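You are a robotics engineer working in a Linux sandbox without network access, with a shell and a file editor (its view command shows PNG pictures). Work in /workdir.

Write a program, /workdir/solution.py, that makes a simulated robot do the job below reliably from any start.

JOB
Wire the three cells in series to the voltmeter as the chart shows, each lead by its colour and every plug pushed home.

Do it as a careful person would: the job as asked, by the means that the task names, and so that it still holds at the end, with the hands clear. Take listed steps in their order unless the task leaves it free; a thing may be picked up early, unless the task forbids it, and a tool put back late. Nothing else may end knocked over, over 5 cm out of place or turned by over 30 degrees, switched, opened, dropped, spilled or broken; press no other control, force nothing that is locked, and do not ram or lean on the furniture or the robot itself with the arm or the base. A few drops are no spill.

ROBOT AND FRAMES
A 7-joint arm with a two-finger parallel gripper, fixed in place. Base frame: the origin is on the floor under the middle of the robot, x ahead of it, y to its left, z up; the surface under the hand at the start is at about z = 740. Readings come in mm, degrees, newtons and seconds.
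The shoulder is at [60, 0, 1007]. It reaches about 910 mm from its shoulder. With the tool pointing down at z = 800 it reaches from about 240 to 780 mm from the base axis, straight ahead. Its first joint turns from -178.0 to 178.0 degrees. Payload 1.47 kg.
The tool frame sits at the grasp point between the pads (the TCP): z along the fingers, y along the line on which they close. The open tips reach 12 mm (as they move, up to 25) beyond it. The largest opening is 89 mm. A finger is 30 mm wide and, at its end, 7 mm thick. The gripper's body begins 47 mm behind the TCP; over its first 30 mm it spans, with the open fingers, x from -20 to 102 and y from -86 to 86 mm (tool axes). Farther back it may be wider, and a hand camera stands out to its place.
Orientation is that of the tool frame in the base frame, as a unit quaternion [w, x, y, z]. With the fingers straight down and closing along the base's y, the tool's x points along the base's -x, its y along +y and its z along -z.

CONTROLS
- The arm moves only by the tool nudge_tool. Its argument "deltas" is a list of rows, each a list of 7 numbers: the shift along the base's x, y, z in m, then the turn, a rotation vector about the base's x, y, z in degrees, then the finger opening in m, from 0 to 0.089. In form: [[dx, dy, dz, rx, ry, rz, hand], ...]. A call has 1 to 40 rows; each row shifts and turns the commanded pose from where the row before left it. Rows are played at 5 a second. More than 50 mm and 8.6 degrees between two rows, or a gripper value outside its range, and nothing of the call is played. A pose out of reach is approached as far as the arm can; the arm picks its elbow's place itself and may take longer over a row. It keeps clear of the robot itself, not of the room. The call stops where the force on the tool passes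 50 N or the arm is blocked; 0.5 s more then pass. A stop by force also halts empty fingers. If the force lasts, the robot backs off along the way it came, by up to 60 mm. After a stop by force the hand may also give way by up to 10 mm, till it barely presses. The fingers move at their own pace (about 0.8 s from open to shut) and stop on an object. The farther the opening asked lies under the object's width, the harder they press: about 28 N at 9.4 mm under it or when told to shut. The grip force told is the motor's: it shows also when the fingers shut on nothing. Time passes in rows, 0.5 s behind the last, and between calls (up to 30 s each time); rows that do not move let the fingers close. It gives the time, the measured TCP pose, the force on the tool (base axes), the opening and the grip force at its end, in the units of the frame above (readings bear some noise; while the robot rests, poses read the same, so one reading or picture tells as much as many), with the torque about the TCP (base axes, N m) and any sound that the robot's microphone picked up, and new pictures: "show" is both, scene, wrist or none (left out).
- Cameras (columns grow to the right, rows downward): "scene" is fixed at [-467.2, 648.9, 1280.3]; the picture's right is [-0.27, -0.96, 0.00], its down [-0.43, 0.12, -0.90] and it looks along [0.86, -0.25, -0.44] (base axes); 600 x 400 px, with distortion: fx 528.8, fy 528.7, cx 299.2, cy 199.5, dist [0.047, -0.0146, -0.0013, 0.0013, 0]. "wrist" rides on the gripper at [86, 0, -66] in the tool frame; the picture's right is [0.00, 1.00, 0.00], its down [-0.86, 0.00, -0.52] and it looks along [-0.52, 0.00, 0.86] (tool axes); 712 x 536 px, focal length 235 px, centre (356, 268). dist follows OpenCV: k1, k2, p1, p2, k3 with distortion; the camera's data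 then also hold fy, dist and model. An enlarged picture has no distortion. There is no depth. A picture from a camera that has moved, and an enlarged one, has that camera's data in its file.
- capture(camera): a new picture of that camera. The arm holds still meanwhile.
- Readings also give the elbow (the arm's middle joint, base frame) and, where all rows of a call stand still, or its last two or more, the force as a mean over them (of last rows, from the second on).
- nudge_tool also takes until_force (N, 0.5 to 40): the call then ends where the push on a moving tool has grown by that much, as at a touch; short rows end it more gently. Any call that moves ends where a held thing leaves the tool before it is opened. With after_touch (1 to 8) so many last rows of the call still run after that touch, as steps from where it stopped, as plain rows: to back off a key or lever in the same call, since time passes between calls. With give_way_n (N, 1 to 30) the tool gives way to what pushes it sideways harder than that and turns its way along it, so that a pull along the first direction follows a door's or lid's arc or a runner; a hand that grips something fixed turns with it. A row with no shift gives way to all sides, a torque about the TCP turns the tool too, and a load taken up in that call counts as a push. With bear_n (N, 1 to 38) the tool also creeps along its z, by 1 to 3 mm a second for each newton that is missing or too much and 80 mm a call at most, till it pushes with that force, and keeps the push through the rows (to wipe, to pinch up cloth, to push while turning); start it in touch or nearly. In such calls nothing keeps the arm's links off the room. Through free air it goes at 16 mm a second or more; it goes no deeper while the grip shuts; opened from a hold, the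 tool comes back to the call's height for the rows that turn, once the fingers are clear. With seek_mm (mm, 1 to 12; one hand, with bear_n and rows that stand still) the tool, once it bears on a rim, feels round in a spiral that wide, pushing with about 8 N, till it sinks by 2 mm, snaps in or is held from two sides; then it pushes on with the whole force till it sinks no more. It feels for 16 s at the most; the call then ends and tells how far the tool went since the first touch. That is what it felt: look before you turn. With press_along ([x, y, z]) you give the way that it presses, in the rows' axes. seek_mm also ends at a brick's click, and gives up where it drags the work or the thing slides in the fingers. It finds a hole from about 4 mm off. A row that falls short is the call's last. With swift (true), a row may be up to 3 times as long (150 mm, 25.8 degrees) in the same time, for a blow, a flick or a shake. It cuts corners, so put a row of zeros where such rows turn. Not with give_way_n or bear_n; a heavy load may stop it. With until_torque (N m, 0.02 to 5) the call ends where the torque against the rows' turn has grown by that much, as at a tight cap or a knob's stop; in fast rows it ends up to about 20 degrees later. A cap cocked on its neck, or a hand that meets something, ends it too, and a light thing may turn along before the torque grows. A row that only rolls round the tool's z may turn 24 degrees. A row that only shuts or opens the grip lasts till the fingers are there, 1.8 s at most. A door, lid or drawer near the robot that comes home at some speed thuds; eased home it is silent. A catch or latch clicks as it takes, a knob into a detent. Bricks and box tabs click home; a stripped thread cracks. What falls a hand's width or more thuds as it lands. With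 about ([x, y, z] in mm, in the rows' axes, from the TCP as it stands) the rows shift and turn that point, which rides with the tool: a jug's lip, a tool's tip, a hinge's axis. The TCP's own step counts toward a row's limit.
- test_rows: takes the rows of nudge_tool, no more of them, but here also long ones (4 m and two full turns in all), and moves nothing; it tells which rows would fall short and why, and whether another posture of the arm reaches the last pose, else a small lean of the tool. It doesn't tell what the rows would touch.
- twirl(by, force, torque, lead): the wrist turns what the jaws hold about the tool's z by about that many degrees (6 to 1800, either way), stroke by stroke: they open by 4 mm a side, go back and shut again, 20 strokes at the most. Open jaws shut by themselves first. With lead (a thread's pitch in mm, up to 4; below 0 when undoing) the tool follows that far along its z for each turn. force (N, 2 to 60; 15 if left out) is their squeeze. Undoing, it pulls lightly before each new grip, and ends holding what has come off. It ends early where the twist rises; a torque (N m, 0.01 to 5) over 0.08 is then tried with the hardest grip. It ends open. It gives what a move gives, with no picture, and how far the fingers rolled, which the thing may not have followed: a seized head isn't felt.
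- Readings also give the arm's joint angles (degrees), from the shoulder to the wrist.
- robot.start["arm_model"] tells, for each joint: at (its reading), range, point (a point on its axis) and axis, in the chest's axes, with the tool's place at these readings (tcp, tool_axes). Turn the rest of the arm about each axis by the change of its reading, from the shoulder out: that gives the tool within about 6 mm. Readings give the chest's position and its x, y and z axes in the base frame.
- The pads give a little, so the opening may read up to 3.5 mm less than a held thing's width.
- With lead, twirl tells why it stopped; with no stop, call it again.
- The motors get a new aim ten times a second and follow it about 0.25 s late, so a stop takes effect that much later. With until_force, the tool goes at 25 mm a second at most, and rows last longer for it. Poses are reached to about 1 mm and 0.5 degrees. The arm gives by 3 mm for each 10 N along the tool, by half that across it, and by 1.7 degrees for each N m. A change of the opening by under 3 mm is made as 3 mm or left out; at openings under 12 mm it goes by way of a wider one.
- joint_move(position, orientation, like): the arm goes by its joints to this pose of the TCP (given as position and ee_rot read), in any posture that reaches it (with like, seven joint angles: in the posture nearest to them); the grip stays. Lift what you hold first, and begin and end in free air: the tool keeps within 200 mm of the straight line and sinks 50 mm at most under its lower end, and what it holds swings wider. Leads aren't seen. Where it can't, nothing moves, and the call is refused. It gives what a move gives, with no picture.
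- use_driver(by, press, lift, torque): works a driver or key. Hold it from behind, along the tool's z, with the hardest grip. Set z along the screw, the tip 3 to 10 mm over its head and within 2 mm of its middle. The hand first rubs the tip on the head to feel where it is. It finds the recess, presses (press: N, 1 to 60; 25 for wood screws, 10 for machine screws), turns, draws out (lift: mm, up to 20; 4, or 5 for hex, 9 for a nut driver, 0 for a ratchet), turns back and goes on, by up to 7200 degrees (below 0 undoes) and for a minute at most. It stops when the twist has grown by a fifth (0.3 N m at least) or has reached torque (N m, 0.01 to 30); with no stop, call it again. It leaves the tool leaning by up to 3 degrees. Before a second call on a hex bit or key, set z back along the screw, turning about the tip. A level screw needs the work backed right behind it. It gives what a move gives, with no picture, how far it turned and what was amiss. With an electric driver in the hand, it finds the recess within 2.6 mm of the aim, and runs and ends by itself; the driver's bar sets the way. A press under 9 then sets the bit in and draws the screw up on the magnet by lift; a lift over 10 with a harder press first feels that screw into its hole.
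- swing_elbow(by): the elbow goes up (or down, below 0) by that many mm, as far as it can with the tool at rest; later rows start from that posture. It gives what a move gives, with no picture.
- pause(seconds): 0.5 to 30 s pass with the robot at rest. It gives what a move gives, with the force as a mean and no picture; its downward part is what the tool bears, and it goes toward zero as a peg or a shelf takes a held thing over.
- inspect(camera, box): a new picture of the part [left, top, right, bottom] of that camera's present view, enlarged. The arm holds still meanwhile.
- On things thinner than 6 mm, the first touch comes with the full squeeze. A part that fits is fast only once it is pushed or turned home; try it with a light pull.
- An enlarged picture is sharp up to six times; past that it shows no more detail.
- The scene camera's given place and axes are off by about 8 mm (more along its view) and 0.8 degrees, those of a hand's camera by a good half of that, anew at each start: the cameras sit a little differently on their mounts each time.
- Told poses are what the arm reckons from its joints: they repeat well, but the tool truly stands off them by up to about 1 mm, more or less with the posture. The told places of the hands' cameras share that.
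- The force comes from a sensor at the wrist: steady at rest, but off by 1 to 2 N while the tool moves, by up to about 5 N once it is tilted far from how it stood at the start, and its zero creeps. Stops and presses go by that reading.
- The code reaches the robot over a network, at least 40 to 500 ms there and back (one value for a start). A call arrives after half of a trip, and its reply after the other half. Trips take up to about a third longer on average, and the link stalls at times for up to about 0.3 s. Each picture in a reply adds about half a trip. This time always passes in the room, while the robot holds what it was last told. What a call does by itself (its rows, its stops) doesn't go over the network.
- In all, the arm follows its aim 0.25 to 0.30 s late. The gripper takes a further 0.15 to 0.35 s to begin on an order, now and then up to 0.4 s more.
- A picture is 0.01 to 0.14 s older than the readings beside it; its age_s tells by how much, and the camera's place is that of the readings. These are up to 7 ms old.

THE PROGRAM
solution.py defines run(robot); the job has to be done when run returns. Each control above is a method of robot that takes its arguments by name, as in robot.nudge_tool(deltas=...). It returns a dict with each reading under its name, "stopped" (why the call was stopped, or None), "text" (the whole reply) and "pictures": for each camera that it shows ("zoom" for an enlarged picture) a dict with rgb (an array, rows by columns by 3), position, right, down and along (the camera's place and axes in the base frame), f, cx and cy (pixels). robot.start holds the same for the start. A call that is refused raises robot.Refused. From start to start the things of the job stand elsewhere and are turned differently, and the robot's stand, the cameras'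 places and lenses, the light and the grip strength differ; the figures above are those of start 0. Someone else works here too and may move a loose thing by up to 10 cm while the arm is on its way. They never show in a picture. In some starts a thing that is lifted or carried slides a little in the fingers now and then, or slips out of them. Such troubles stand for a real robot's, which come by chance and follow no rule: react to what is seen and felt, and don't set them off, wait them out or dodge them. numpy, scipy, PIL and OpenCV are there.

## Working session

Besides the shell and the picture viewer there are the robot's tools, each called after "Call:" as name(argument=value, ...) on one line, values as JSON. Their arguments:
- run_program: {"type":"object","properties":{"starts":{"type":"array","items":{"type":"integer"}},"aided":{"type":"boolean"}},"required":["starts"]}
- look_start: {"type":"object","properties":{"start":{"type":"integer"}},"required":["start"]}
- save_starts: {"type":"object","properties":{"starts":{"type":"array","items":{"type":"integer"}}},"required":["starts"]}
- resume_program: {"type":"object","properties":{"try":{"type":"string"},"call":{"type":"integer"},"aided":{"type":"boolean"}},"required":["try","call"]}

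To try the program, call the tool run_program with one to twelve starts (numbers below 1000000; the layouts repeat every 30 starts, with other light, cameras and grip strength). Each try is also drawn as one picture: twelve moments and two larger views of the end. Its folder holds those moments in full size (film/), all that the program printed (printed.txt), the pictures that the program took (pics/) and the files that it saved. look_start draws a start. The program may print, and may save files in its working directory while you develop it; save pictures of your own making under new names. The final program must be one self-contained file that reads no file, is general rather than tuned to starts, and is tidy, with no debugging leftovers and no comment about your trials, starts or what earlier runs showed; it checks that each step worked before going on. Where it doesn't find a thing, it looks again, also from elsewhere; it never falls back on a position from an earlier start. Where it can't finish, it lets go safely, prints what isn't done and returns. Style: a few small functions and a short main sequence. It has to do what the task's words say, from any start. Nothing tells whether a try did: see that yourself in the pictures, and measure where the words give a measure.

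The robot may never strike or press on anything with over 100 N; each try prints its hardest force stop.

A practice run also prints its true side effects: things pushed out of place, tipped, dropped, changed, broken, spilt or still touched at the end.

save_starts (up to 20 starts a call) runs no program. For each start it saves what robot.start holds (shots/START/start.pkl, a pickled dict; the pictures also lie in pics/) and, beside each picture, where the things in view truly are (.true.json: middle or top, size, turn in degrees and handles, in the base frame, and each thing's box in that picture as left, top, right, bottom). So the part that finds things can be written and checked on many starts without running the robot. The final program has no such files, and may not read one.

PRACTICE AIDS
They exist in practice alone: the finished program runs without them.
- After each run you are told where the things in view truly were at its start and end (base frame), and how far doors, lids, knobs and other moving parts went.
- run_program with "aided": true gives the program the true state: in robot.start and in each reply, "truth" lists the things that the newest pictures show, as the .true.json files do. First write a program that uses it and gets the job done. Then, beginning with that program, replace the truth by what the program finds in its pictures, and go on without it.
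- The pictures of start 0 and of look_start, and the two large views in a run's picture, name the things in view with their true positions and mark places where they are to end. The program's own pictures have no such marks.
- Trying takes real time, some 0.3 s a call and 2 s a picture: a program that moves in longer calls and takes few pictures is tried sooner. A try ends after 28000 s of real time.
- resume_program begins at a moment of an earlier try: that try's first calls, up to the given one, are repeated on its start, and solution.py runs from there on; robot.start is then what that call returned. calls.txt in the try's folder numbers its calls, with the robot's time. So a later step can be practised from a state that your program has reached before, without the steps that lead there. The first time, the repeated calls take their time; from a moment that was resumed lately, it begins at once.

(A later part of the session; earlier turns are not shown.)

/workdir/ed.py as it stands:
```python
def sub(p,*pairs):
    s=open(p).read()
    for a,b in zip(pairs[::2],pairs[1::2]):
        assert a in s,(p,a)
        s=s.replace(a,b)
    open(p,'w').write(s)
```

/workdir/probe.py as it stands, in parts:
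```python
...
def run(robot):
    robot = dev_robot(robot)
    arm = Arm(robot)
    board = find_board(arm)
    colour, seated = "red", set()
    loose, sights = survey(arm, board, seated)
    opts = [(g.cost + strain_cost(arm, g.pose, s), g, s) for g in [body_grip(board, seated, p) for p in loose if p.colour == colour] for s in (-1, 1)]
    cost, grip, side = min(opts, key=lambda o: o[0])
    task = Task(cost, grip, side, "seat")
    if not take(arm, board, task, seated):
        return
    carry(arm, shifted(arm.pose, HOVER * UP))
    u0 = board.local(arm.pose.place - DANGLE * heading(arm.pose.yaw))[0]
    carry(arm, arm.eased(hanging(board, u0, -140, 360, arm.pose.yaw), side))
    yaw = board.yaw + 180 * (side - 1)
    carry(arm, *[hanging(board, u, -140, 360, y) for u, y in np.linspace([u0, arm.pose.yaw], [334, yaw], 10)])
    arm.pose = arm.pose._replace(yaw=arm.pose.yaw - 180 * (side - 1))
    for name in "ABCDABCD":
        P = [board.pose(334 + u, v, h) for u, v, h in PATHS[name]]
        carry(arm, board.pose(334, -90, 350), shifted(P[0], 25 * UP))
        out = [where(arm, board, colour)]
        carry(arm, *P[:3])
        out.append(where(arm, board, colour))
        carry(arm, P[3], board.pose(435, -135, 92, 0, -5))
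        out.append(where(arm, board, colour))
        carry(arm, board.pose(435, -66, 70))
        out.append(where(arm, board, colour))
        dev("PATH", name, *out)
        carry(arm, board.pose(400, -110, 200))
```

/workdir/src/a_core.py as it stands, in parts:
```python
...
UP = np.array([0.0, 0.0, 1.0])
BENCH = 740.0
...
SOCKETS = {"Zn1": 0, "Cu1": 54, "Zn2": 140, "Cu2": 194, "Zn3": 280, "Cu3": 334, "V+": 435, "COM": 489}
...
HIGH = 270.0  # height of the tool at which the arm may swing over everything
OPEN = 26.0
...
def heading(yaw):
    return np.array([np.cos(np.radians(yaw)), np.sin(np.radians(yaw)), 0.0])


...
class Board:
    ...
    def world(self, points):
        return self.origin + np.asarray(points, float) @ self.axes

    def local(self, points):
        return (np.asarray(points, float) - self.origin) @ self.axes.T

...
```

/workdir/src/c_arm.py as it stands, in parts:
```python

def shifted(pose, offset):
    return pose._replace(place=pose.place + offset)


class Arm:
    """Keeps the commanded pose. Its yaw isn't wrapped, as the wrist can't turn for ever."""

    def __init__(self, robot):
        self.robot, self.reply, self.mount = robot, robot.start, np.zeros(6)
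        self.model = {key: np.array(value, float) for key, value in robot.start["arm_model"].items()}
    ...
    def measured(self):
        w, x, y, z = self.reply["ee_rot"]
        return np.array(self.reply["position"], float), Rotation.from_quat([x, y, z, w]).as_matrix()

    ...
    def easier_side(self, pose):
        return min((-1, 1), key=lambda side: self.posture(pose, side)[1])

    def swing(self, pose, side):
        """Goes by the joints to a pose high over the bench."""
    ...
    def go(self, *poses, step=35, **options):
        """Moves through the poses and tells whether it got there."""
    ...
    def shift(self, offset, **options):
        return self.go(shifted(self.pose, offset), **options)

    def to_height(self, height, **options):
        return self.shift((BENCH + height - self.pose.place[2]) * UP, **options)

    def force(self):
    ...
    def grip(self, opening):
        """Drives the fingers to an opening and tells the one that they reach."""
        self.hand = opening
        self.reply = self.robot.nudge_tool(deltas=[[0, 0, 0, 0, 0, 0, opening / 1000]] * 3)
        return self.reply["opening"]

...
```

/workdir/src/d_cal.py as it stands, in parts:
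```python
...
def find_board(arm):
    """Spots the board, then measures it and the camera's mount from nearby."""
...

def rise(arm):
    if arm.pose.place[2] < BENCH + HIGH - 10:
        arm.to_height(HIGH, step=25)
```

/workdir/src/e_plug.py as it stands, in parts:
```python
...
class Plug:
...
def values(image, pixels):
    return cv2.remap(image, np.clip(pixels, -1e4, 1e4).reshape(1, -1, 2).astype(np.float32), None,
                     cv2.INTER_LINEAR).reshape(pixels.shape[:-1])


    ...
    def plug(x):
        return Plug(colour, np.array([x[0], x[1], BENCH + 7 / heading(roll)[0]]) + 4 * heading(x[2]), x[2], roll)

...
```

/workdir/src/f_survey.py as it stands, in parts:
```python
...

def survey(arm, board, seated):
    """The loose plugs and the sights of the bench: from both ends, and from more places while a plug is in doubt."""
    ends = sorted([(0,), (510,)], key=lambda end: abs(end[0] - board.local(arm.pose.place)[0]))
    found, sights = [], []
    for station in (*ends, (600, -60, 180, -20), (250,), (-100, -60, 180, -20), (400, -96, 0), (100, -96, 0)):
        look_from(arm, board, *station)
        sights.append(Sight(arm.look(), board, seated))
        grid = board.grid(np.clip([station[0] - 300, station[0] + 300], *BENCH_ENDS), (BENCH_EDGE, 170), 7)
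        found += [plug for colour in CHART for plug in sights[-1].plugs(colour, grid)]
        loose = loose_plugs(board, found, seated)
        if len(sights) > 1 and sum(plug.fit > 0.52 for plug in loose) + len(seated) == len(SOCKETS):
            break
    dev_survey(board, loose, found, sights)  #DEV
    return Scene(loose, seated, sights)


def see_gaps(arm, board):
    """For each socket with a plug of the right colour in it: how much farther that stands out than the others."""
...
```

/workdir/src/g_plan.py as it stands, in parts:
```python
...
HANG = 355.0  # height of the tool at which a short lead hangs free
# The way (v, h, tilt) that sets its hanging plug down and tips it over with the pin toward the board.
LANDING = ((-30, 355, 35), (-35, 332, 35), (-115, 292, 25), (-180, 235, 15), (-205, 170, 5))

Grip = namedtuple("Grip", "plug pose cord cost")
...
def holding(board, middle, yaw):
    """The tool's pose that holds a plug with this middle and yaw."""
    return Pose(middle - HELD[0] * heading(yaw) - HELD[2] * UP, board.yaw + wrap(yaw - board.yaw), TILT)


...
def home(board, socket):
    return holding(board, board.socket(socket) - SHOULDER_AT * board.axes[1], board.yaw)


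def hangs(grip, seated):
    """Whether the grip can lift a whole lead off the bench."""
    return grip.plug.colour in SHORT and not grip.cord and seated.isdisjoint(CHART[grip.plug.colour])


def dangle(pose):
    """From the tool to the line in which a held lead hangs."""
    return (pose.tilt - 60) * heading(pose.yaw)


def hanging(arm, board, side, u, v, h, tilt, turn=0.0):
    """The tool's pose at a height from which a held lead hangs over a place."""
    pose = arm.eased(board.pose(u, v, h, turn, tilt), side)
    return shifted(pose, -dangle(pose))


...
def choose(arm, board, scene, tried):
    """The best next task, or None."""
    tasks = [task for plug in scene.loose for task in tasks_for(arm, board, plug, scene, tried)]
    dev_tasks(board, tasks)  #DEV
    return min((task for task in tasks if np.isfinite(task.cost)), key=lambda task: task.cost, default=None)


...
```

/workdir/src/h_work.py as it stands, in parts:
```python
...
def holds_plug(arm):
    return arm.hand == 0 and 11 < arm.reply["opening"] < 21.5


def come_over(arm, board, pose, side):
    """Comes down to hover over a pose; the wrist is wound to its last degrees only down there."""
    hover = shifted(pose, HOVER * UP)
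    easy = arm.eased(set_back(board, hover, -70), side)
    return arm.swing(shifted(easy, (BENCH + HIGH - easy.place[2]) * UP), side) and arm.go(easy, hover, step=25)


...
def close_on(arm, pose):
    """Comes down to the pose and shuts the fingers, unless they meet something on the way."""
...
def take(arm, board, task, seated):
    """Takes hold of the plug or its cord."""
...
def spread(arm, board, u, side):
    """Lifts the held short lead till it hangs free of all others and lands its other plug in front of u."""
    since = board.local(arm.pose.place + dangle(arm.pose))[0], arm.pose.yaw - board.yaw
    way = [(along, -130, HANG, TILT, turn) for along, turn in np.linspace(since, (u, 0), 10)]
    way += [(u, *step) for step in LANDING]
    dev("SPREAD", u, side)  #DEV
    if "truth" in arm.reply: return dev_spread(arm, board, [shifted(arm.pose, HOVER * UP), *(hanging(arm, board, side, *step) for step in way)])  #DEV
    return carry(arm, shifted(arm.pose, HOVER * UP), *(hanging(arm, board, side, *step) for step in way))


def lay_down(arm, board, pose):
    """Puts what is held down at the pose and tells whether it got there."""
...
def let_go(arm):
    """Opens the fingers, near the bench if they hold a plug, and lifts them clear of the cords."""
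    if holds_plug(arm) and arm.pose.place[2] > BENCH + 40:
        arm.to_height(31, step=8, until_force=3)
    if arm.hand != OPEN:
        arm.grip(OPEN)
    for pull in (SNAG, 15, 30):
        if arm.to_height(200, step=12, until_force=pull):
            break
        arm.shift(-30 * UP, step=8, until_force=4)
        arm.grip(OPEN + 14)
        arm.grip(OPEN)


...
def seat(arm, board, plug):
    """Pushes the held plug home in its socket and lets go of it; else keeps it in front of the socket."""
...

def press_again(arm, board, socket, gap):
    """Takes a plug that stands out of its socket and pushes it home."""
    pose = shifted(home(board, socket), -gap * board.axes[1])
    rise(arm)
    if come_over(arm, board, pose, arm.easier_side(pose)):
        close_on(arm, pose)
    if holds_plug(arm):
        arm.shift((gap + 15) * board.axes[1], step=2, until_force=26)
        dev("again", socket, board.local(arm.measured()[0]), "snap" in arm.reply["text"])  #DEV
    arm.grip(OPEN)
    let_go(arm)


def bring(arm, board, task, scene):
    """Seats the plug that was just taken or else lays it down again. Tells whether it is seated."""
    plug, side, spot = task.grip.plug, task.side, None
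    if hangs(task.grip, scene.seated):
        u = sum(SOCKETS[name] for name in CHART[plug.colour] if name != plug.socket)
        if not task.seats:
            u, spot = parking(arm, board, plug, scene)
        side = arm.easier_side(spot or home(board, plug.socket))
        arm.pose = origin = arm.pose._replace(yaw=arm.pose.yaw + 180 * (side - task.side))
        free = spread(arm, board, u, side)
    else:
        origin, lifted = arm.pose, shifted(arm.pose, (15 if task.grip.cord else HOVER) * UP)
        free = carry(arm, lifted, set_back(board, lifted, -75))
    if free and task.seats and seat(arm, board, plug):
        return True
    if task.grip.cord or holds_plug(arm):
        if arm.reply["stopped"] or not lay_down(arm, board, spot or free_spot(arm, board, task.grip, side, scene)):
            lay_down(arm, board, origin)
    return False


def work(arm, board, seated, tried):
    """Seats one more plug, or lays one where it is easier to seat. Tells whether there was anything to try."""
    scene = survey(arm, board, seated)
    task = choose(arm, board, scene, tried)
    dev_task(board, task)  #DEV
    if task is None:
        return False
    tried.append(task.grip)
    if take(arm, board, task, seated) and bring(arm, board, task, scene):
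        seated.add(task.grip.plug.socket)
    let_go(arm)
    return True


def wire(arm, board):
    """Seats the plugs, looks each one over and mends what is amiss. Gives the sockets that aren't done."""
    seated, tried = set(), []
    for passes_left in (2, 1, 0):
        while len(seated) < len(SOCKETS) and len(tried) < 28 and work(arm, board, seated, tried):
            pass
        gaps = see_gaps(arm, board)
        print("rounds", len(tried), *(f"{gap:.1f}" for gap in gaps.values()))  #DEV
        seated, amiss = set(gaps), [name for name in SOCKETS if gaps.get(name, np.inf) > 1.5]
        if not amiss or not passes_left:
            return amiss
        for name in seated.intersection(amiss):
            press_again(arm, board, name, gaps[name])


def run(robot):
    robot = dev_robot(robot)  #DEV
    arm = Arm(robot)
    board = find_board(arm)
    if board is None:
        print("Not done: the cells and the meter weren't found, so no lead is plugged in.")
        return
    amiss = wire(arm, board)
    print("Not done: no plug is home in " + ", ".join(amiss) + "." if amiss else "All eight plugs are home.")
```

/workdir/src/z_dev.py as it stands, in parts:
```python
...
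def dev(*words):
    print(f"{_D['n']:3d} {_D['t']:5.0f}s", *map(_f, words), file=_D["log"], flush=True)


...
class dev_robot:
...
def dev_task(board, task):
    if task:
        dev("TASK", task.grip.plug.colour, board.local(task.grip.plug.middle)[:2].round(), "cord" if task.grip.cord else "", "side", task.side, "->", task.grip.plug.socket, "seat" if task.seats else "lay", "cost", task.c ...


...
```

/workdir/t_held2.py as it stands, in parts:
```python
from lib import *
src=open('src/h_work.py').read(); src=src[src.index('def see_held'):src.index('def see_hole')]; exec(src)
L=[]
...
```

```bash
cd /workdir && python3 - <<'EOF'
from ed import sub
sub('src/g_plan.py','''# The way (v, h, tilt) that sets its hanging plug down and tips it over with the pin toward the board.
LANDING = ((-30, 355, 35), (-35, 332, 35), (-115, 292, 25), (-180, 235, 15), (-205, 170, 5))
''','''DANGLE = 48.0  # how far behind the tool it then hangs
# The way (v, h, tilt) that sets its hanging plug down and tips it over with the pin toward the board.
LANDING = ((-50, 350, 35), (-54, 328, 35), (-128, 292, 25), (-183, 235, 15), (-200, 170, 5))
''','''def dangle(pose):
    """From the tool to the line in which a held lead hangs."""
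    return (pose.tilt - 60) * heading(pose.yaw)


''','','shifted(pose, -dangle(pose))','shifted(pose, DANGLE * heading(pose.yaw))')
sub('src/c_arm.py','''def shifted(pose, offset):
    return pose._replace(place=pose.place + offset)
''','''def shifted(pose, offset):
    return pose._replace(place=pose.place + offset)


def aloft(pose):
    """The pose high over the bench, drawn in as far as the arm needs to reach it there."""
    level = pose.place * [1, 1, 0]
    return pose._replace(place=level * min(1, 690 / np.linalg.norm(level)) + (BENCH + HIGH) * UP)
''')
sub('src/d_cal.py','''        rise(arm)
''','''        arm.rise()
''','''

def rise(arm):
    if arm.pose.place[2] < BENCH + HIGH - 10:
        arm.to_height(HIGH, step=25)
''','')
sub('src/c_arm.py','''    def to_height(self, height, **options):
        return self.shift((BENCH + height - self.pose.place[2]) * UP, **options)
''','''    def rise(self, **options):
        """Goes up to where the arm may swing, straight up at first."""
        height = self.pose.place[2] - BENCH
        return height > HIGH - 10 or self.go(shifted(self.pose, max(120 - height, 0) * UP), aloft(self.pose), **options)
''')
sub('src/f_survey.py','    rise(arm)\n','    arm.rise()\n',
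'def survey(arm, board, seated):','def survey(arm, board, seated, sure):',
'plug.fit > 0.52 for','plug.fit > sure for',
'''"""The loose plugs and the sights of the bench: from both ends, and from more places while a plug is in doubt."""''',
'''"""Looks over the bench from both ends, and from more places till each loose plug fits better than sure."""''')
sub('src/h_work.py','board.local(arm.pose.place + dangle(arm.pose))[0]','board.local(arm.pose.place - DANGLE * heading(arm.pose.yaw))[0]',
'arm.swing(shifted(easy, (BENCH + HIGH - easy.place[2]) * UP), side)','arm.swing(aloft(easy), side)',
'''        arm.to_height(31, step=8, until_force=3)
''','''        arm.shift((BENCH + 31 - arm.pose.place[2]) * UP, step=8, until_force=3)
''','if arm.to_height(200, step=12, until_force=pull):','if arm.rise(step=12, until_force=pull):')
s=open('src/h_work.py').read()
a,b=s.index('def press_again('),s.index('def bring(')
s=s[:a]+'''def mend(arm, board, socket, gap, pull_out):
    """Takes a plug that stands out of its socket and pushes it home, or pulls it out and lays it down."""
    inward = board.axes[1]
    pose = shifted(home(board, socket), -gap * inward)
    if come_over(arm, board, pose, arm.easier_side(pose)):
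        close_on(arm, pose)
    if holds_plug(arm) and pull_out and arm.shift(-40 * inward, step=3, until_force=30):
        lay_down(arm, board, holding(board, board.world([SOCKETS[socket], -100, 7]), board.yaw))
    elif holds_plug(arm):
        arm.shift((gap + 15) * inward, step=2, until_force=26)
        dev("again", socket, board.local(arm.measured()[0]), "snap" in arm.reply["text"])  #DEV
        arm.grip(OPEN)
    let_go(arm)


'''+s[b:]
a=s.index('def work(')
s=s[:a]+'''def work(arm, board, seated, tried):
    """Seats one more plug, or lays one where it is easier to seat. Tells whether there was anything to try."""
    for sure in (0.55, 1):
        scene = survey(arm, board, seated, sure)
        task = choose(arm, board, scene, tried)
        dev_task(board, task)  #DEV
        if task:
            tried.append(task.grip)
            if take(arm, board, task, seated) and bring(arm, board, task, scene):
                seated.add(task.grip.plug.socket)
            let_go(arm)
            return True
    return False


def wire(arm, board):
    """Seats the plugs, looks each one over and mends what is amiss. Gives the sockets that aren't done."""
    seated, tried, pressed = set(), [], set()
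    for passes_left in (4, 3, 2, 1, 0):
        while len(seated) < len(SOCKETS) and len(tried) < 30 and work(arm, board, seated, tried):
            pass
        gaps = see_gaps(arm, board)
        print("rounds", len(tried), *(f"{gap:.1f}" for gap in gaps.values()))  #DEV
        seated, amiss = set(gaps), [name for name in SOCKETS if gaps.get(name, np.inf) > 1.5]
        if not amiss or not passes_left:
            return amiss
        for name in seated.intersection(amiss):
            pull_out = name in pressed and passes_left > 2 and len(tried) < 25
            mend(arm, board, name, gaps[name], pull_out)
            pressed.add(name)


def run(robot):
    robot = dev_robot(robot)  #DEV
    arm = Arm(robot)
    try:
        board = find_board(arm)
        if board is None:
            print("Not done: the cells and the meter weren't found, so no lead is plugged in.")
            return
        amiss = wire(arm, board)
        print("Not done: no plug is home in " + ", ".join(amiss) + "." if amiss else "All eight plugs are home.")
    except robot.Refused as refusal:
        print("Not done: the wiring broke off unchecked, as a move was refused:", refusal)
        let_go(arm)
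'''
open('src/h_work.py','w').write(s)
EOF
grep -n "to_height\|rise(" src/*; ./build.sh dev
```

```text
src/c_arm.py:110:    def rise(self, **options):
src/d_cal.py:94:        arm.rise()
src/f_survey.py:56:    arm.rise()
src/h_work.py:94:        if arm.rise(step=12, until_force=pull):
1106 solution.py
```

Call:
run_program(starts=[30,32,34,37,38,39,40,41,42,43,45,46])

```text
start 30: the program ran to its end; ended at 674 s after 205 calls; force stops 0; side effects: none; picture: runs/020_start30/film.png
truly, at the start (base frame, mm): yellow test lead middle [314.0, 209.0, 743.0]; yellow banana plug middle [346.0, 304.0, 747.0], turned -55.0 degrees; yellow banana plug middle [414.0, 205.0, 747.0], turned -55.0 degrees; blue test lead middle [273.0, 392.0, 743.0]; blue banana plug middle [245.0, 488.0, 747.0], turned -20.0 degrees; blue banana plug middle [357.0, 446.0, 747.0], turned -20.0 degrees; red test lead middle [381.0, 344.0, 743.0]; red banana plug middle [414.0, 438.0, 747.0], turned -56.0 degrees; red banana plug middle [482.0, 339.0, 747.0], turned -56.0 degrees; black test lead middle [300.0, 319.0, 742.0]; black banana plug middle [188.0, 657.0, 747.0], turned -50.0 degrees; black banana plug middle [616.0, 154.0, 747.0], turned -50.0 degrees
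truly, at the end (base frame, mm): yellow test lead middle [249.0, 520.0, 763.0]; yellow banana plug middle [274.0, 603.0, 786.0], turned -45.0 degrees; yellow banana plug middle [335.0, 543.0, 786.0], turned -45.0 degrees; blue test lead middle [349.0, 419.0, 764.0]; blue banana plug middle [373.0, 504.0, 786.0], turned -45.0 degrees; blue banana plug middle [434.0, 444.0, 786.0], turned -45.0 degrees; red test lead middle [455.0, 314.0, 764.0]; red banana plug middle [472.0, 405.0, 786.0], turned -45.0 degrees; red banana plug middle [543.0, 334.0, 786.0], turned -45.0 degrees; black test lead middle [293.0, 331.0, 751.0]; black banana plug middle [236.0, 642.0, 786.0], turned -45.0 degrees; black banana plug middle [582.0, 296.0, 786.0], turned -45.0 degrees
rounds 9 0.2 -0.2 0.0 0.2 0.0 0.0 0.0 0.0
All eight plugs are home.

start 32: the program ran to its end; ended at 710 s after 238 calls; force stops 0; side effects: none; picture: runs/020_start32/film.png
truly, at the start (base frame, mm): yellow test lead middle [505.0, 128.0, 744.0]; yellow banana plug middle [495.0, 228.0, 747.0], turned -31.0 degrees; yellow banana plug middle [598.0, 167.0, 747.0], turned -31.0 degrees; blue test lead middle [413.0, 354.0, 744.0]; blue banana plug middle [401.0, 452.0, 747.0], turned -32.0 degrees; blue banana plug middle [510.0, 393.0, 747.0], turned -33.0 degrees; red test lead middle [438.0, 297.0, 746.0]; red banana plug middle [418.0, 395.0, 748.0], turned -25.0 degrees; red banana plug middle [527.0, 345.0, 747.0], turned -26.0 degrees; black test lead middle [440.0, 290.0, 742.0]; black banana plug middle [353.0, 636.0, 747.0], turned -54.0 degrees; black banana plug middle [745.0, 106.0, 747.0], turned -53.0 degrees
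truly, at the end (base frame, mm): yellow test lead middle [393.0, 447.0, 763.0]; yellow banana plug middle [415.0, 533.0, 786.0], turned -45.0 degrees; yellow banana plug middle [476.0, 472.0, 786.0], turned -45.0 degrees; blue test lead middle [490.0, 348.0, 765.0]; blue banana plug middle [514.0, 434.0, 786.0], turned -45.0 degrees; blue banana plug middle [575.0, 373.0, 786.0], turned -45.0 degrees; red test lead middle [594.0, 247.0, 763.0]; red banana plug middle [613.0, 335.0, 786.0], turned -45.0 degrees; red banana plug middle [685.0, 263.0, 786.0], turned -45.0 degrees; black test lead middle [430.0, 273.0, 751.0]; black banana plug middle [377.0, 571.0, 786.0], turned -45.0 degrees; black banana plug middle [723.0, 225.0, 786.0], turned -45.0 degrees; wiring chart middle [723.0, 553.0, 873.0], turned -40.0 degrees
rounds 10 0.0 0.0 0.0 0.0 -0.2 0.0 -0.5 -0.5
All eight plugs are home.

start 34: the program ran to its end; ended at 617 s after 204 calls; force stops 0; side effects: none; picture: runs/020_start34/film.png
truly, at the start (base frame, mm): yellow test lead middle [454.0, 168.0, 743.0]; yellow banana plug middle [465.0, 268.0, 747.0], turned -43.0 degrees; yellow banana plug middle [553.0, 186.0, 747.0], turned -43.0 degrees; blue test lead middle [313.0, 347.0, 743.0]; blue banana plug middle [328.0, 446.0, 747.0], turned -45.0 degrees; blue banana plug middle [413.0, 361.0, 747.0], turned -46.0 degrees; red test lead middle [448.0, 339.0, 743.0]; red banana plug middle [456.0, 432.0, 747.0], turned -37.0 degrees; red banana plug middle [552.0, 360.0, 747.0], turned -37.0 degrees; black test lead middle [471.0, 227.0, 742.0]; black banana plug middle [274.0, 523.0, 747.0], turned -31.0 degrees; black banana plug middle [822.0, 154.0, 747.0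], turned -34.0 degrees
truly, at the end (base frame, mm): yellow test lead middle [355.0, 485.0, 763.0]; yellow banana plug middle [380.0, 568.0, 786.0], turned -45.0 degrees; yellow banana plug middle [441.0, 507.0, 786.0], turned -45.0 degrees; blue test lead middle [454.0, 383.0, 766.0]; blue banana plug middle [479.0, 469.0, 786.0], turned -45.0 degrees; blue banana plug middle [540.0, 408.0, 786.0], turned -45.0 degrees; red test lead middle [553.0, 289.0, 764.0]; red banana plug middle [578.0, 370.0, 786.0], turned -45.0 degrees; red banana plug middle [649.0, 299.0, 786.0], turned -45.0 degrees; black test lead middle [424.0, 275.0, 751.0]; black banana plug middle [342.0, 606.0, 786.0], turned -45.0 degrees; black banana plug middle [688.0, 261.0, 786.0], turned -45.0 degrees; wiring chart middle [703.0, 600.0, 873.0], turned -47.0 degrees
rounds 9 -0.2 -0.5 0.0 0.0 0.0 0.2 0.0 0.0
All eight plugs are home.

start 37: the program ran to its end; ended at 584 s after 165 calls; force stops 0; side effects: none; picture: runs/020_start37/film.png
truly, at the start (base frame, mm): yellow test lead middle [447.0, 179.0, 743.0]; yellow banana plug middle [411.0, 274.0, 747.0], turned -17.0 degrees; yellow banana plug middle [526.0, 240.0, 747.0], turned -15.0 degrees; blue test lead middle [241.0, 532.0, 743.0]; blue banana plug middle [268.0, 629.0, 747.0], turned -53.0 degrees; blue banana plug middle [341.0, 534.0, 747.0], turned -53.0 degrees; red test lead middle [390.0, 378.0, 743.0]; red banana plug middle [448.0, 460.0, 747.0], turned -72.0 degrees; red banana plug middle [486.0, 346.0, 747.0], turned -72.0 degrees; black test lead middle [321.0, 306.0, 736.0]; black banana plug middle [231.0, 658.0, 747.0], turned -52.0 degrees; black banana plug middle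 [633.0, 135.0, 747.0], turned -56.0 degrees
truly, at the end (base frame, mm): yellow test lead middle [303.0, 463.0, 745.0]; yellow banana plug middle [365.0, 439.0, 747.0], turned -156.0 degrees; yellow banana plug middle [362.0, 415.0, 753.0], turned -82.0 degrees; blue test lead middle [421.0, 420.0, 762.0]; blue banana plug middle [444.0, 504.0, 786.0], turned -45.0 degrees; blue banana plug middle [505.0, 444.0, 786.0], turned -45.0 degrees; red test lead middle [523.0, 315.0, 766.0]; red banana plug middle [543.0, 406.0, 786.0], turned -45.0 degrees; red banana plug middle [614.0, 334.0, 786.0], turned -45.0 degrees; black test lead middle [321.0, 306.0, 736.0]; black banana plug middle [231.0, 658.0, 747.0], turned -52.0 degrees; black banana plug middle [633.0, 135.0, 747.0], turned -56.0 degrees; wiring chart middle [610.0, 695.0, 873.0], turned -43.0 degrees
Not done: the wiring broke off unchecked, as a move was refused: row 1 steps farther than a row can; nothing moved

start 38: the program ran to its end; ended at 1135 s after 453 calls; force stops 0; side effects: none; picture: runs/020_start38/film.png
truly, at the start (base frame, mm): yellow test lead middle [510.0, 69.0, 743.0]; yellow banana plug middle [479.0, 165.0, 747.0], turned -18.0 degrees; yellow banana plug middle [593.0, 127.0, 747.0], turned -18.0 degrees; blue test lead middle [192.0, 334.0, 743.0]; blue banana plug middle [230.0, 427.0, 747.0], turned -58.0 degrees; blue banana plug middle [293.0, 325.0, 747.0], turned -58.0 degrees; red test lead middle [275.0, 312.0, 743.0]; red banana plug middle [340.0, 388.0, 747.0], turned -77.0 degrees; red banana plug middle [367.0, 271.0, 747.0], turned -77.0 degrees; black test lead middle [492.0, 229.0, 743.0]; black banana plug middle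 [281.0, 490.0, 747.0], turned -41.0 degrees; black banana plug middle [780.0, 59.0, 747.0], turned -41.0 degrees
truly, at the end (base frame, mm): yellow test lead middle [323.0, 374.0, 764.0]; yellow banana plug middle [345.0, 462.0, 786.0], turned -45.0 degrees; yellow banana plug middle [406.0, 401.0, 786.0], turned -45.0 degrees; blue test lead middle [419.0, 280.0, 761.0]; blue banana plug middle [444.0, 363.0, 786.0], turned -45.0 degrees; blue banana plug middle [504.0, 302.0, 786.0], turned -45.0 degrees; red test lead middle [523.0, 175.0, 763.0]; red banana plug middle [543.0, 264.0, 786.0], turned -45.0 degrees; red banana plug middle [614.0, 193.0, 786.0], turned -45.0 degrees; black test lead middle [432.0, 281.0, 756.0]; black banana plug middle [307.0, 500.0, 786.0], turned -44.0 degrees; black banana plug middle [744.0, 57.0, 747.0], turned 40.0 degrees; wiring chart middle [656.0, 476.0, 873.0], turned -44.0 degrees
solution.py:838: RuntimeWarning: divide by zero encountered in divide
  step = np.minimum(np.abs(inside - outside).max(2) / outside.mean(2), 0.15) / 0.15
rounds 14 0.2 0.2 0.2 0.2 -0.2 -0.2 -0.5
rounds 14 0.2 0.2 0.0 0.0 0.0 0.0 -0.5
rounds 14 0.5 0.2 0.0 0.0 0.0 0.0 -0.5
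rounds 14 0.4 0.1 0.4 0.4 -0.1 -0.1 -0.4
rounds 14 0.4 0.4 0.1 0.1 -0.1 -0.1 -0.4
Not done: no plug is home in COM.

start 39: the program ran to its end; ended at 776 s after 247 calls; force stops 0; side effects: none; picture: runs/020_start39/film.png
truly, at the start (base frame, mm): yellow test lead middle [421.0, 189.0, 743.0]; yellow banana plug middle [486.0, 266.0, 747.0], turned -77.0 degrees; yellow banana plug middle [513.0, 149.0, 747.0], turned -77.0 degrees; blue test lead middle [151.0, 532.0, 743.0]; blue banana plug middle [185.0, 635.0, 747.0], turned -60.0 degrees; blue banana plug middle [244.0, 531.0, 747.0], turned -60.0 degrees; red test lead middle [268.0, 294.0, 744.0]; red banana plug middle [324.0, 379.0, 747.0], turned -70.0 degrees; red banana plug middle [364.0, 266.0, 747.0], turned -70.0 degrees; black test lead middle [280.0, 265.0, 743.0]; black banana plug middle [119.0, 583.0, 747.0], turned -41.0 degrees; black banana plug middle [620.0, 153.0, 747.0], turned -41.0 degrees
truly, at the end (base frame, mm): yellow test lead middle [250.0, 449.0, 762.0]; yellow banana plug middle [274.0, 533.0, 786.0], turned -45.0 degrees; yellow banana plug middle [335.0, 472.0, 786.0], turned -45.0 degrees; blue test lead middle [359.0, 339.0, 766.0]; blue banana plug middle [373.0, 434.0, 786.0], turned -45.0 degrees; blue banana plug middle [434.0, 373.0, 786.0], turned -45.0 degrees; red test lead middle [452.0, 247.0, 762.0]; red banana plug middle [472.0, 335.0, 786.0], turned -45.0 degrees; red banana plug middle [543.0, 263.0, 786.0], turned -45.0 degrees; black test lead middle [320.0, 309.0, 752.0]; black banana plug middle [236.0, 571.0, 786.0], turned -45.0 degrees; black banana plug middle [582.0, 225.0, 786.0], turned -45.0 degrees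; wiring chart middle [614.0, 566.0, 873.0], turned -46.0 degrees
rounds 10 -0.2 -0.5 0.0 -0.2 0.5 0.2 0.2 0.0
All eight plugs are home.

start 40: the program ran to its end; ended at 691 s after 227 calls; force stops 0; side effects: none; picture: runs/020_start40/film.png
truly, at the start (base frame, mm): yellow test lead middle [400.0, 199.0, 743.0]; yellow banana plug middle [462.0, 278.0, 747.0], turned -75.0 degrees; yellow banana plug middle [494.0, 162.0, 747.0], turned -75.0 degrees; blue test lead middle [262.0, 369.0, 744.0]; blue banana plug middle [271.0, 469.0, 747.0], turned -42.0 degrees; blue banana plug middle [360.0, 388.0, 747.0], turned -42.0 degrees; red test lead middle [274.0, 320.0, 743.0]; red banana plug middle [316.0, 411.0, 747.0], turned -61.0 degrees; red banana plug middle [375.0, 306.0, 747.0], turned -61.0 degrees; black test lead middle [251.0, 290.0, 742.0]; black banana plug middle [92.0, 608.0, 747.0], turned -41.0 degrees; black banana plug middle [587.0, 171.0, 747.0], turned -41.0 degrees
truly, at the end (base frame, mm): yellow test lead middle [252.0, 448.0, 762.0]; yellow banana plug middle [274.0, 533.0, 786.0], turned -45.0 degrees; yellow banana plug middle [335.0, 472.0, 786.0], turned -45.0 degrees; blue test lead middle [351.0, 348.0, 763.0]; blue banana plug middle [373.0, 434.0, 786.0], turned -45.0 degrees; blue banana plug middle [434.0, 373.0, 786.0], turned -45.0 degrees; red test lead middle [452.0, 247.0, 763.0]; red banana plug middle [472.0, 335.0, 786.0], turned -45.0 degrees; red banana plug middle [543.0, 263.0, 786.0], turned -45.0 degrees; black test lead middle [272.0, 282.0, 751.0]; black banana plug middle [236.0, 571.0, 786.0], turned -45.0 degrees; black banana plug middle [582.0, 225.0, 786.0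], turned -45.0 degrees
rounds 9 0.0 -0.2 0.0 0.0 0.5 0.2 0.0 0.0
All eight plugs are home.

start 41: the program ran to its end; ended at 863 s after 276 calls; force stops 0; side effects: none; picture: runs/020_start41/film.png
truly, at the start (base frame, mm): yellow test lead middle [621.0, 158.0, 743.0]; yellow banana plug middle [640.0, 257.0, 747.0], turned -48.0 degrees; yellow banana plug middle [721.0, 168.0, 747.0], turned -48.0 degrees; blue test lead middle [267.0, 442.0, 743.0]; blue banana plug middle [305.0, 535.0, 747.0], turned -59.0 degrees; blue banana plug middle [368.0, 433.0, 747.0], turned -59.0 degrees; red test lead middle [389.0, 414.0, 743.0]; red banana plug middle [411.0, 512.0, 747.0], turned -49.0 degrees; red banana plug middle [489.0, 421.0, 747.0], turned -49.0 degrees; black test lead middle [454.0, 292.0, 742.0]; black banana plug middle [352.0, 633.0, 747.0], turned -51.0 degrees; black banana plug middle [765.0, 119.0, 747.0], turned -51.0 degrees
truly, at the end (base frame, mm): yellow test lead middle [393.0, 448.0, 762.0]; yellow banana plug middle [415.0, 533.0, 786.0], turned -45.0 degrees; yellow banana plug middle [476.0, 472.0, 786.0], turned -45.0 degrees; blue test lead middle [489.0, 350.0, 764.0]; blue banana plug middle [514.0, 434.0, 786.0], turned -45.0 degrees; blue banana plug middle [575.0, 373.0, 786.0], turned -45.0 degrees; red test lead middle [594.0, 247.0, 763.0]; red banana plug middle [613.0, 335.0, 786.0], turned -45.0 degrees; red banana plug middle [685.0, 263.0, 786.0], turned -45.0 degrees; black test lead middle [433.0, 278.0, 751.0]; black banana plug middle [723.0, 225.0, 786.0], turned -45.0 degrees
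rounds 11 -0.5 -0.8 0.0 -0.2 0.5 0.5 0.2 0.2
All eight plugs are home.

start 42: the program ran to its end; ended at 451 s after 137 calls; force stops 0; side effects: none; picture: runs/020_start42/film.png
truly, at the start (base frame, mm): yellow test lead middle [476.0, 115.0, 743.0]; yellow banana plug middle [510.0, 210.0, 747.0], turned -56.0 degrees; yellow banana plug middle [576.0, 110.0, 747.0], turned -56.0 degrees; blue test lead middle [232.0, 461.0, 743.0]; blue banana plug middle [293.0, 541.0, 747.0], turned -74.0 degrees; blue banana plug middle [326.0, 425.0, 747.0], turned -74.0 degrees; red test lead middle [498.0, 213.0, 743.0]; red banana plug middle [515.0, 312.0, 747.0], turned -46.0 degrees; red banana plug middle [598.0, 226.0, 747.0], turned -46.0 degrees; black test lead middle [311.0, 257.0, 742.0]; black banana plug middle [216.0, 600.0, 747.0], turned -52.0 degrees; black banana plug middle [619.0, 77.0, 747.0], turned -52.0 degrees
truly, at the end (base frame, mm): yellow test lead middle [344.0, 374.0, 744.0]; yellow banana plug middle [440.0, 401.0, 747.0], turned -108.0 degrees; yellow banana plug middle [405.0, 308.0, 749.0], turned -104.0 degrees; blue test lead middle [454.0, 315.0, 763.0]; blue banana plug middle [479.0, 398.0, 786.0], turned -45.0 degrees; blue banana plug middle [540.0, 338.0, 786.0], turned -45.0 degrees; red test lead middle [558.0, 211.0, 764.0]; red banana plug middle [578.0, 299.0, 786.0], turned -45.0 degrees; red banana plug middle [650.0, 228.0, 786.0], turned -45.0 degrees; black test lead middle [311.0, 257.0, 742.0]; black banana plug middle [216.0, 600.0, 747.0], turned -52.0 degrees; black banana plug middle [619.0, 77.0, 747.0], turned -52.0 degrees; wiring chart middle [662.0, 555.0, 873.0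], turned -45.0 degrees
Not done: the wiring broke off unchecked, as a move was refused: row 1 steps farther than a row can; nothing moved

start 43: the program ran to its end; ended at 791 s after 269 calls; force stops 0; side effects: none; picture: runs/020_start43/film.png
truly, at the start (base frame, mm): yellow test lead middle [458.0, 121.0, 743.0]; yellow banana plug middle [481.0, 215.0, 747.0], turned -54.0 degrees; yellow banana plug middle [564.0, 126.0, 747.0], turned -54.0 degrees; blue test lead middle [191.0, 447.0, 743.0]; blue banana plug middle [199.0, 547.0, 747.0], turned -41.0 degrees; blue banana plug middle [290.0, 469.0, 747.0], turned -41.0 degrees; red test lead middle [332.0, 263.0, 743.0]; red banana plug middle [299.0, 361.0, 747.0], turned -14.0 degrees; red banana plug middle [401.0, 322.0, 747.0], turned -8.0 degrees; black test lead middle [268.0, 254.0, 742.0]; black banana plug middle [158.0, 604.0, 747.0], turned -47.0 degrees; black banana plug middle [597.0, 113.0, 747.0], turned -54.0 degrees
truly, at the end (base frame, mm): yellow test lead middle [285.0, 414.0, 762.0]; yellow banana plug middle [309.0, 497.0, 786.0], turned -45.0 degrees; yellow banana plug middle [370.0, 437.0, 786.0], turned -45.0 degrees; blue test lead middle [384.0, 315.0, 762.0]; blue banana plug middle [408.0, 398.0, 786.0], turned -45.0 degrees; blue banana plug middle [469.0, 338.0, 786.0], turned -45.0 degrees; red test lead middle [489.0, 208.0, 765.0]; red banana plug middle [507.0, 299.0, 786.0], turned -45.0 degrees; red banana plug middle [579.0, 228.0, 786.0], turned -45.0 degrees; black test lead middle [301.0, 245.0, 750.0]; black banana plug middle [271.0, 536.0, 786.0], turned -45.0 degrees; black banana plug middle [617.0, 190.0, 786.0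], turned -45.0 degrees
rounds 10 0.0 0.0 0.2 0.2 0.0 0.0 0.0 -0.2
All eight plugs are home.

start 45: the program ran to its end; ended at 651 s after 213 calls; force stops 0; side effects: none; picture: runs/020_start45/film.png
truly, at the start (base frame, mm): yellow test lead middle [532.0, 130.0, 743.0]; yellow banana plug middle [606.0, 199.0, 747.0], turned -84.0 degrees; yellow banana plug middle [619.0, 79.0, 747.0], turned -84.0 degrees; blue test lead middle [282.0, 325.0, 746.0]; blue banana plug middle [327.0, 417.0, 747.0], turned -61.0 degrees; blue banana plug middle [379.0, 310.0, 747.0], turned -61.0 degrees; red test lead middle [504.0, 282.0, 743.0]; red banana plug middle [481.0, 380.0, 747.0], turned -23.0 degrees; red banana plug middle [592.0, 332.0, 747.0], turned -23.0 degrees; black test lead middle [413.0, 188.0, 742.0]; black banana plug middle [281.0, 519.0, 747.0], turned -46.0 degrees; black banana plug middle [737.0, 43.0, 747.0], turned -46.0 degrees
truly, at the end (base frame, mm): yellow test lead middle [428.0, 412.0, 762.0]; yellow banana plug middle [450.0, 497.0, 786.0], turned -46.0 degrees; yellow banana plug middle [512.0, 437.0, 786.0], turned -45.0 degrees; blue test lead middle [524.0, 315.0, 764.0]; blue banana plug middle [550.0, 398.0, 786.0], turned -45.0 degrees; blue banana plug middle [611.0, 338.0, 786.0], turned -45.0 degrees; red test lead middle [629.0, 211.0, 764.0]; red banana plug middle [649.0, 299.0, 786.0], turned -45.0 degrees; red banana plug middle [720.0, 228.0, 786.0], turned -45.0 degrees; black test lead middle [441.0, 222.0, 747.0]; black banana plug middle [413.0, 536.0, 786.0], turned -45.0 degrees; black banana plug middle [758.0, 190.0, 786.0], turned -45.0 degrees
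rounds 9 1.0 0.2 0.2 0.2 0.0 0.0 -0.2 -0.5
All eight plugs are home.

start 46: the program ran to its end; ended at 607 s after 210 calls; force stops 0; side effects: none; picture: runs/020_start46/film.png
truly, at the start (base frame, mm): yellow test lead middle [481.0, 191.0, 746.0]; yellow banana plug middle [540.0, 275.0, 747.0], turned -70.0 degrees; yellow banana plug middle [574.0, 163.0, 747.0], turned -68.0 degrees; blue test lead middle [269.0, 452.0, 744.0]; blue banana plug middle [234.0, 545.0, 747.0], turned -17.0 degrees; blue banana plug middle [350.0, 514.0, 747.0], turned -17.0 degrees; red test lead middle [391.0, 322.0, 745.0]; red banana plug middle [353.0, 415.0, 747.0], turned -15.0 degrees; red banana plug middle [469.0, 384.0, 747.0], turned -14.0 degrees; black test lead middle [382.0, 343.0, 742.0]; black banana plug middle [290.0, 687.0, 747.0], turned -53.0 degrees; black banana plug middle [686.0, 159.0, 747.0], turned -53.0 degrees
truly, at the end (base frame, mm): yellow test lead middle [356.0, 484.0, 762.0]; yellow banana plug middle [380.0, 568.0, 786.0], turned -45.0 degrees; yellow banana plug middle [441.0, 507.0, 786.0], turned -45.0 degrees; blue test lead middle [454.0, 384.0, 764.0]; blue banana plug middle [479.0, 469.0, 786.0], turned -45.0 degrees; blue banana plug middle [540.0, 408.0, 786.0], turned -45.0 degrees; red test lead middle [559.0, 279.0, 766.0]; red banana plug middle [578.0, 370.0, 786.0], turned -45.0 degrees; red banana plug middle [650.0, 299.0, 786.0], turned -45.0 degrees; black test lead middle [388.0, 325.0, 751.0]; black banana plug middle [688.0, 260.0, 786.0], turned -45.0 degrees
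rounds 9 0.2 0.0 -0.2 0.2 0.0 0.0 0.0 0.0
All eight plugs are home.
```

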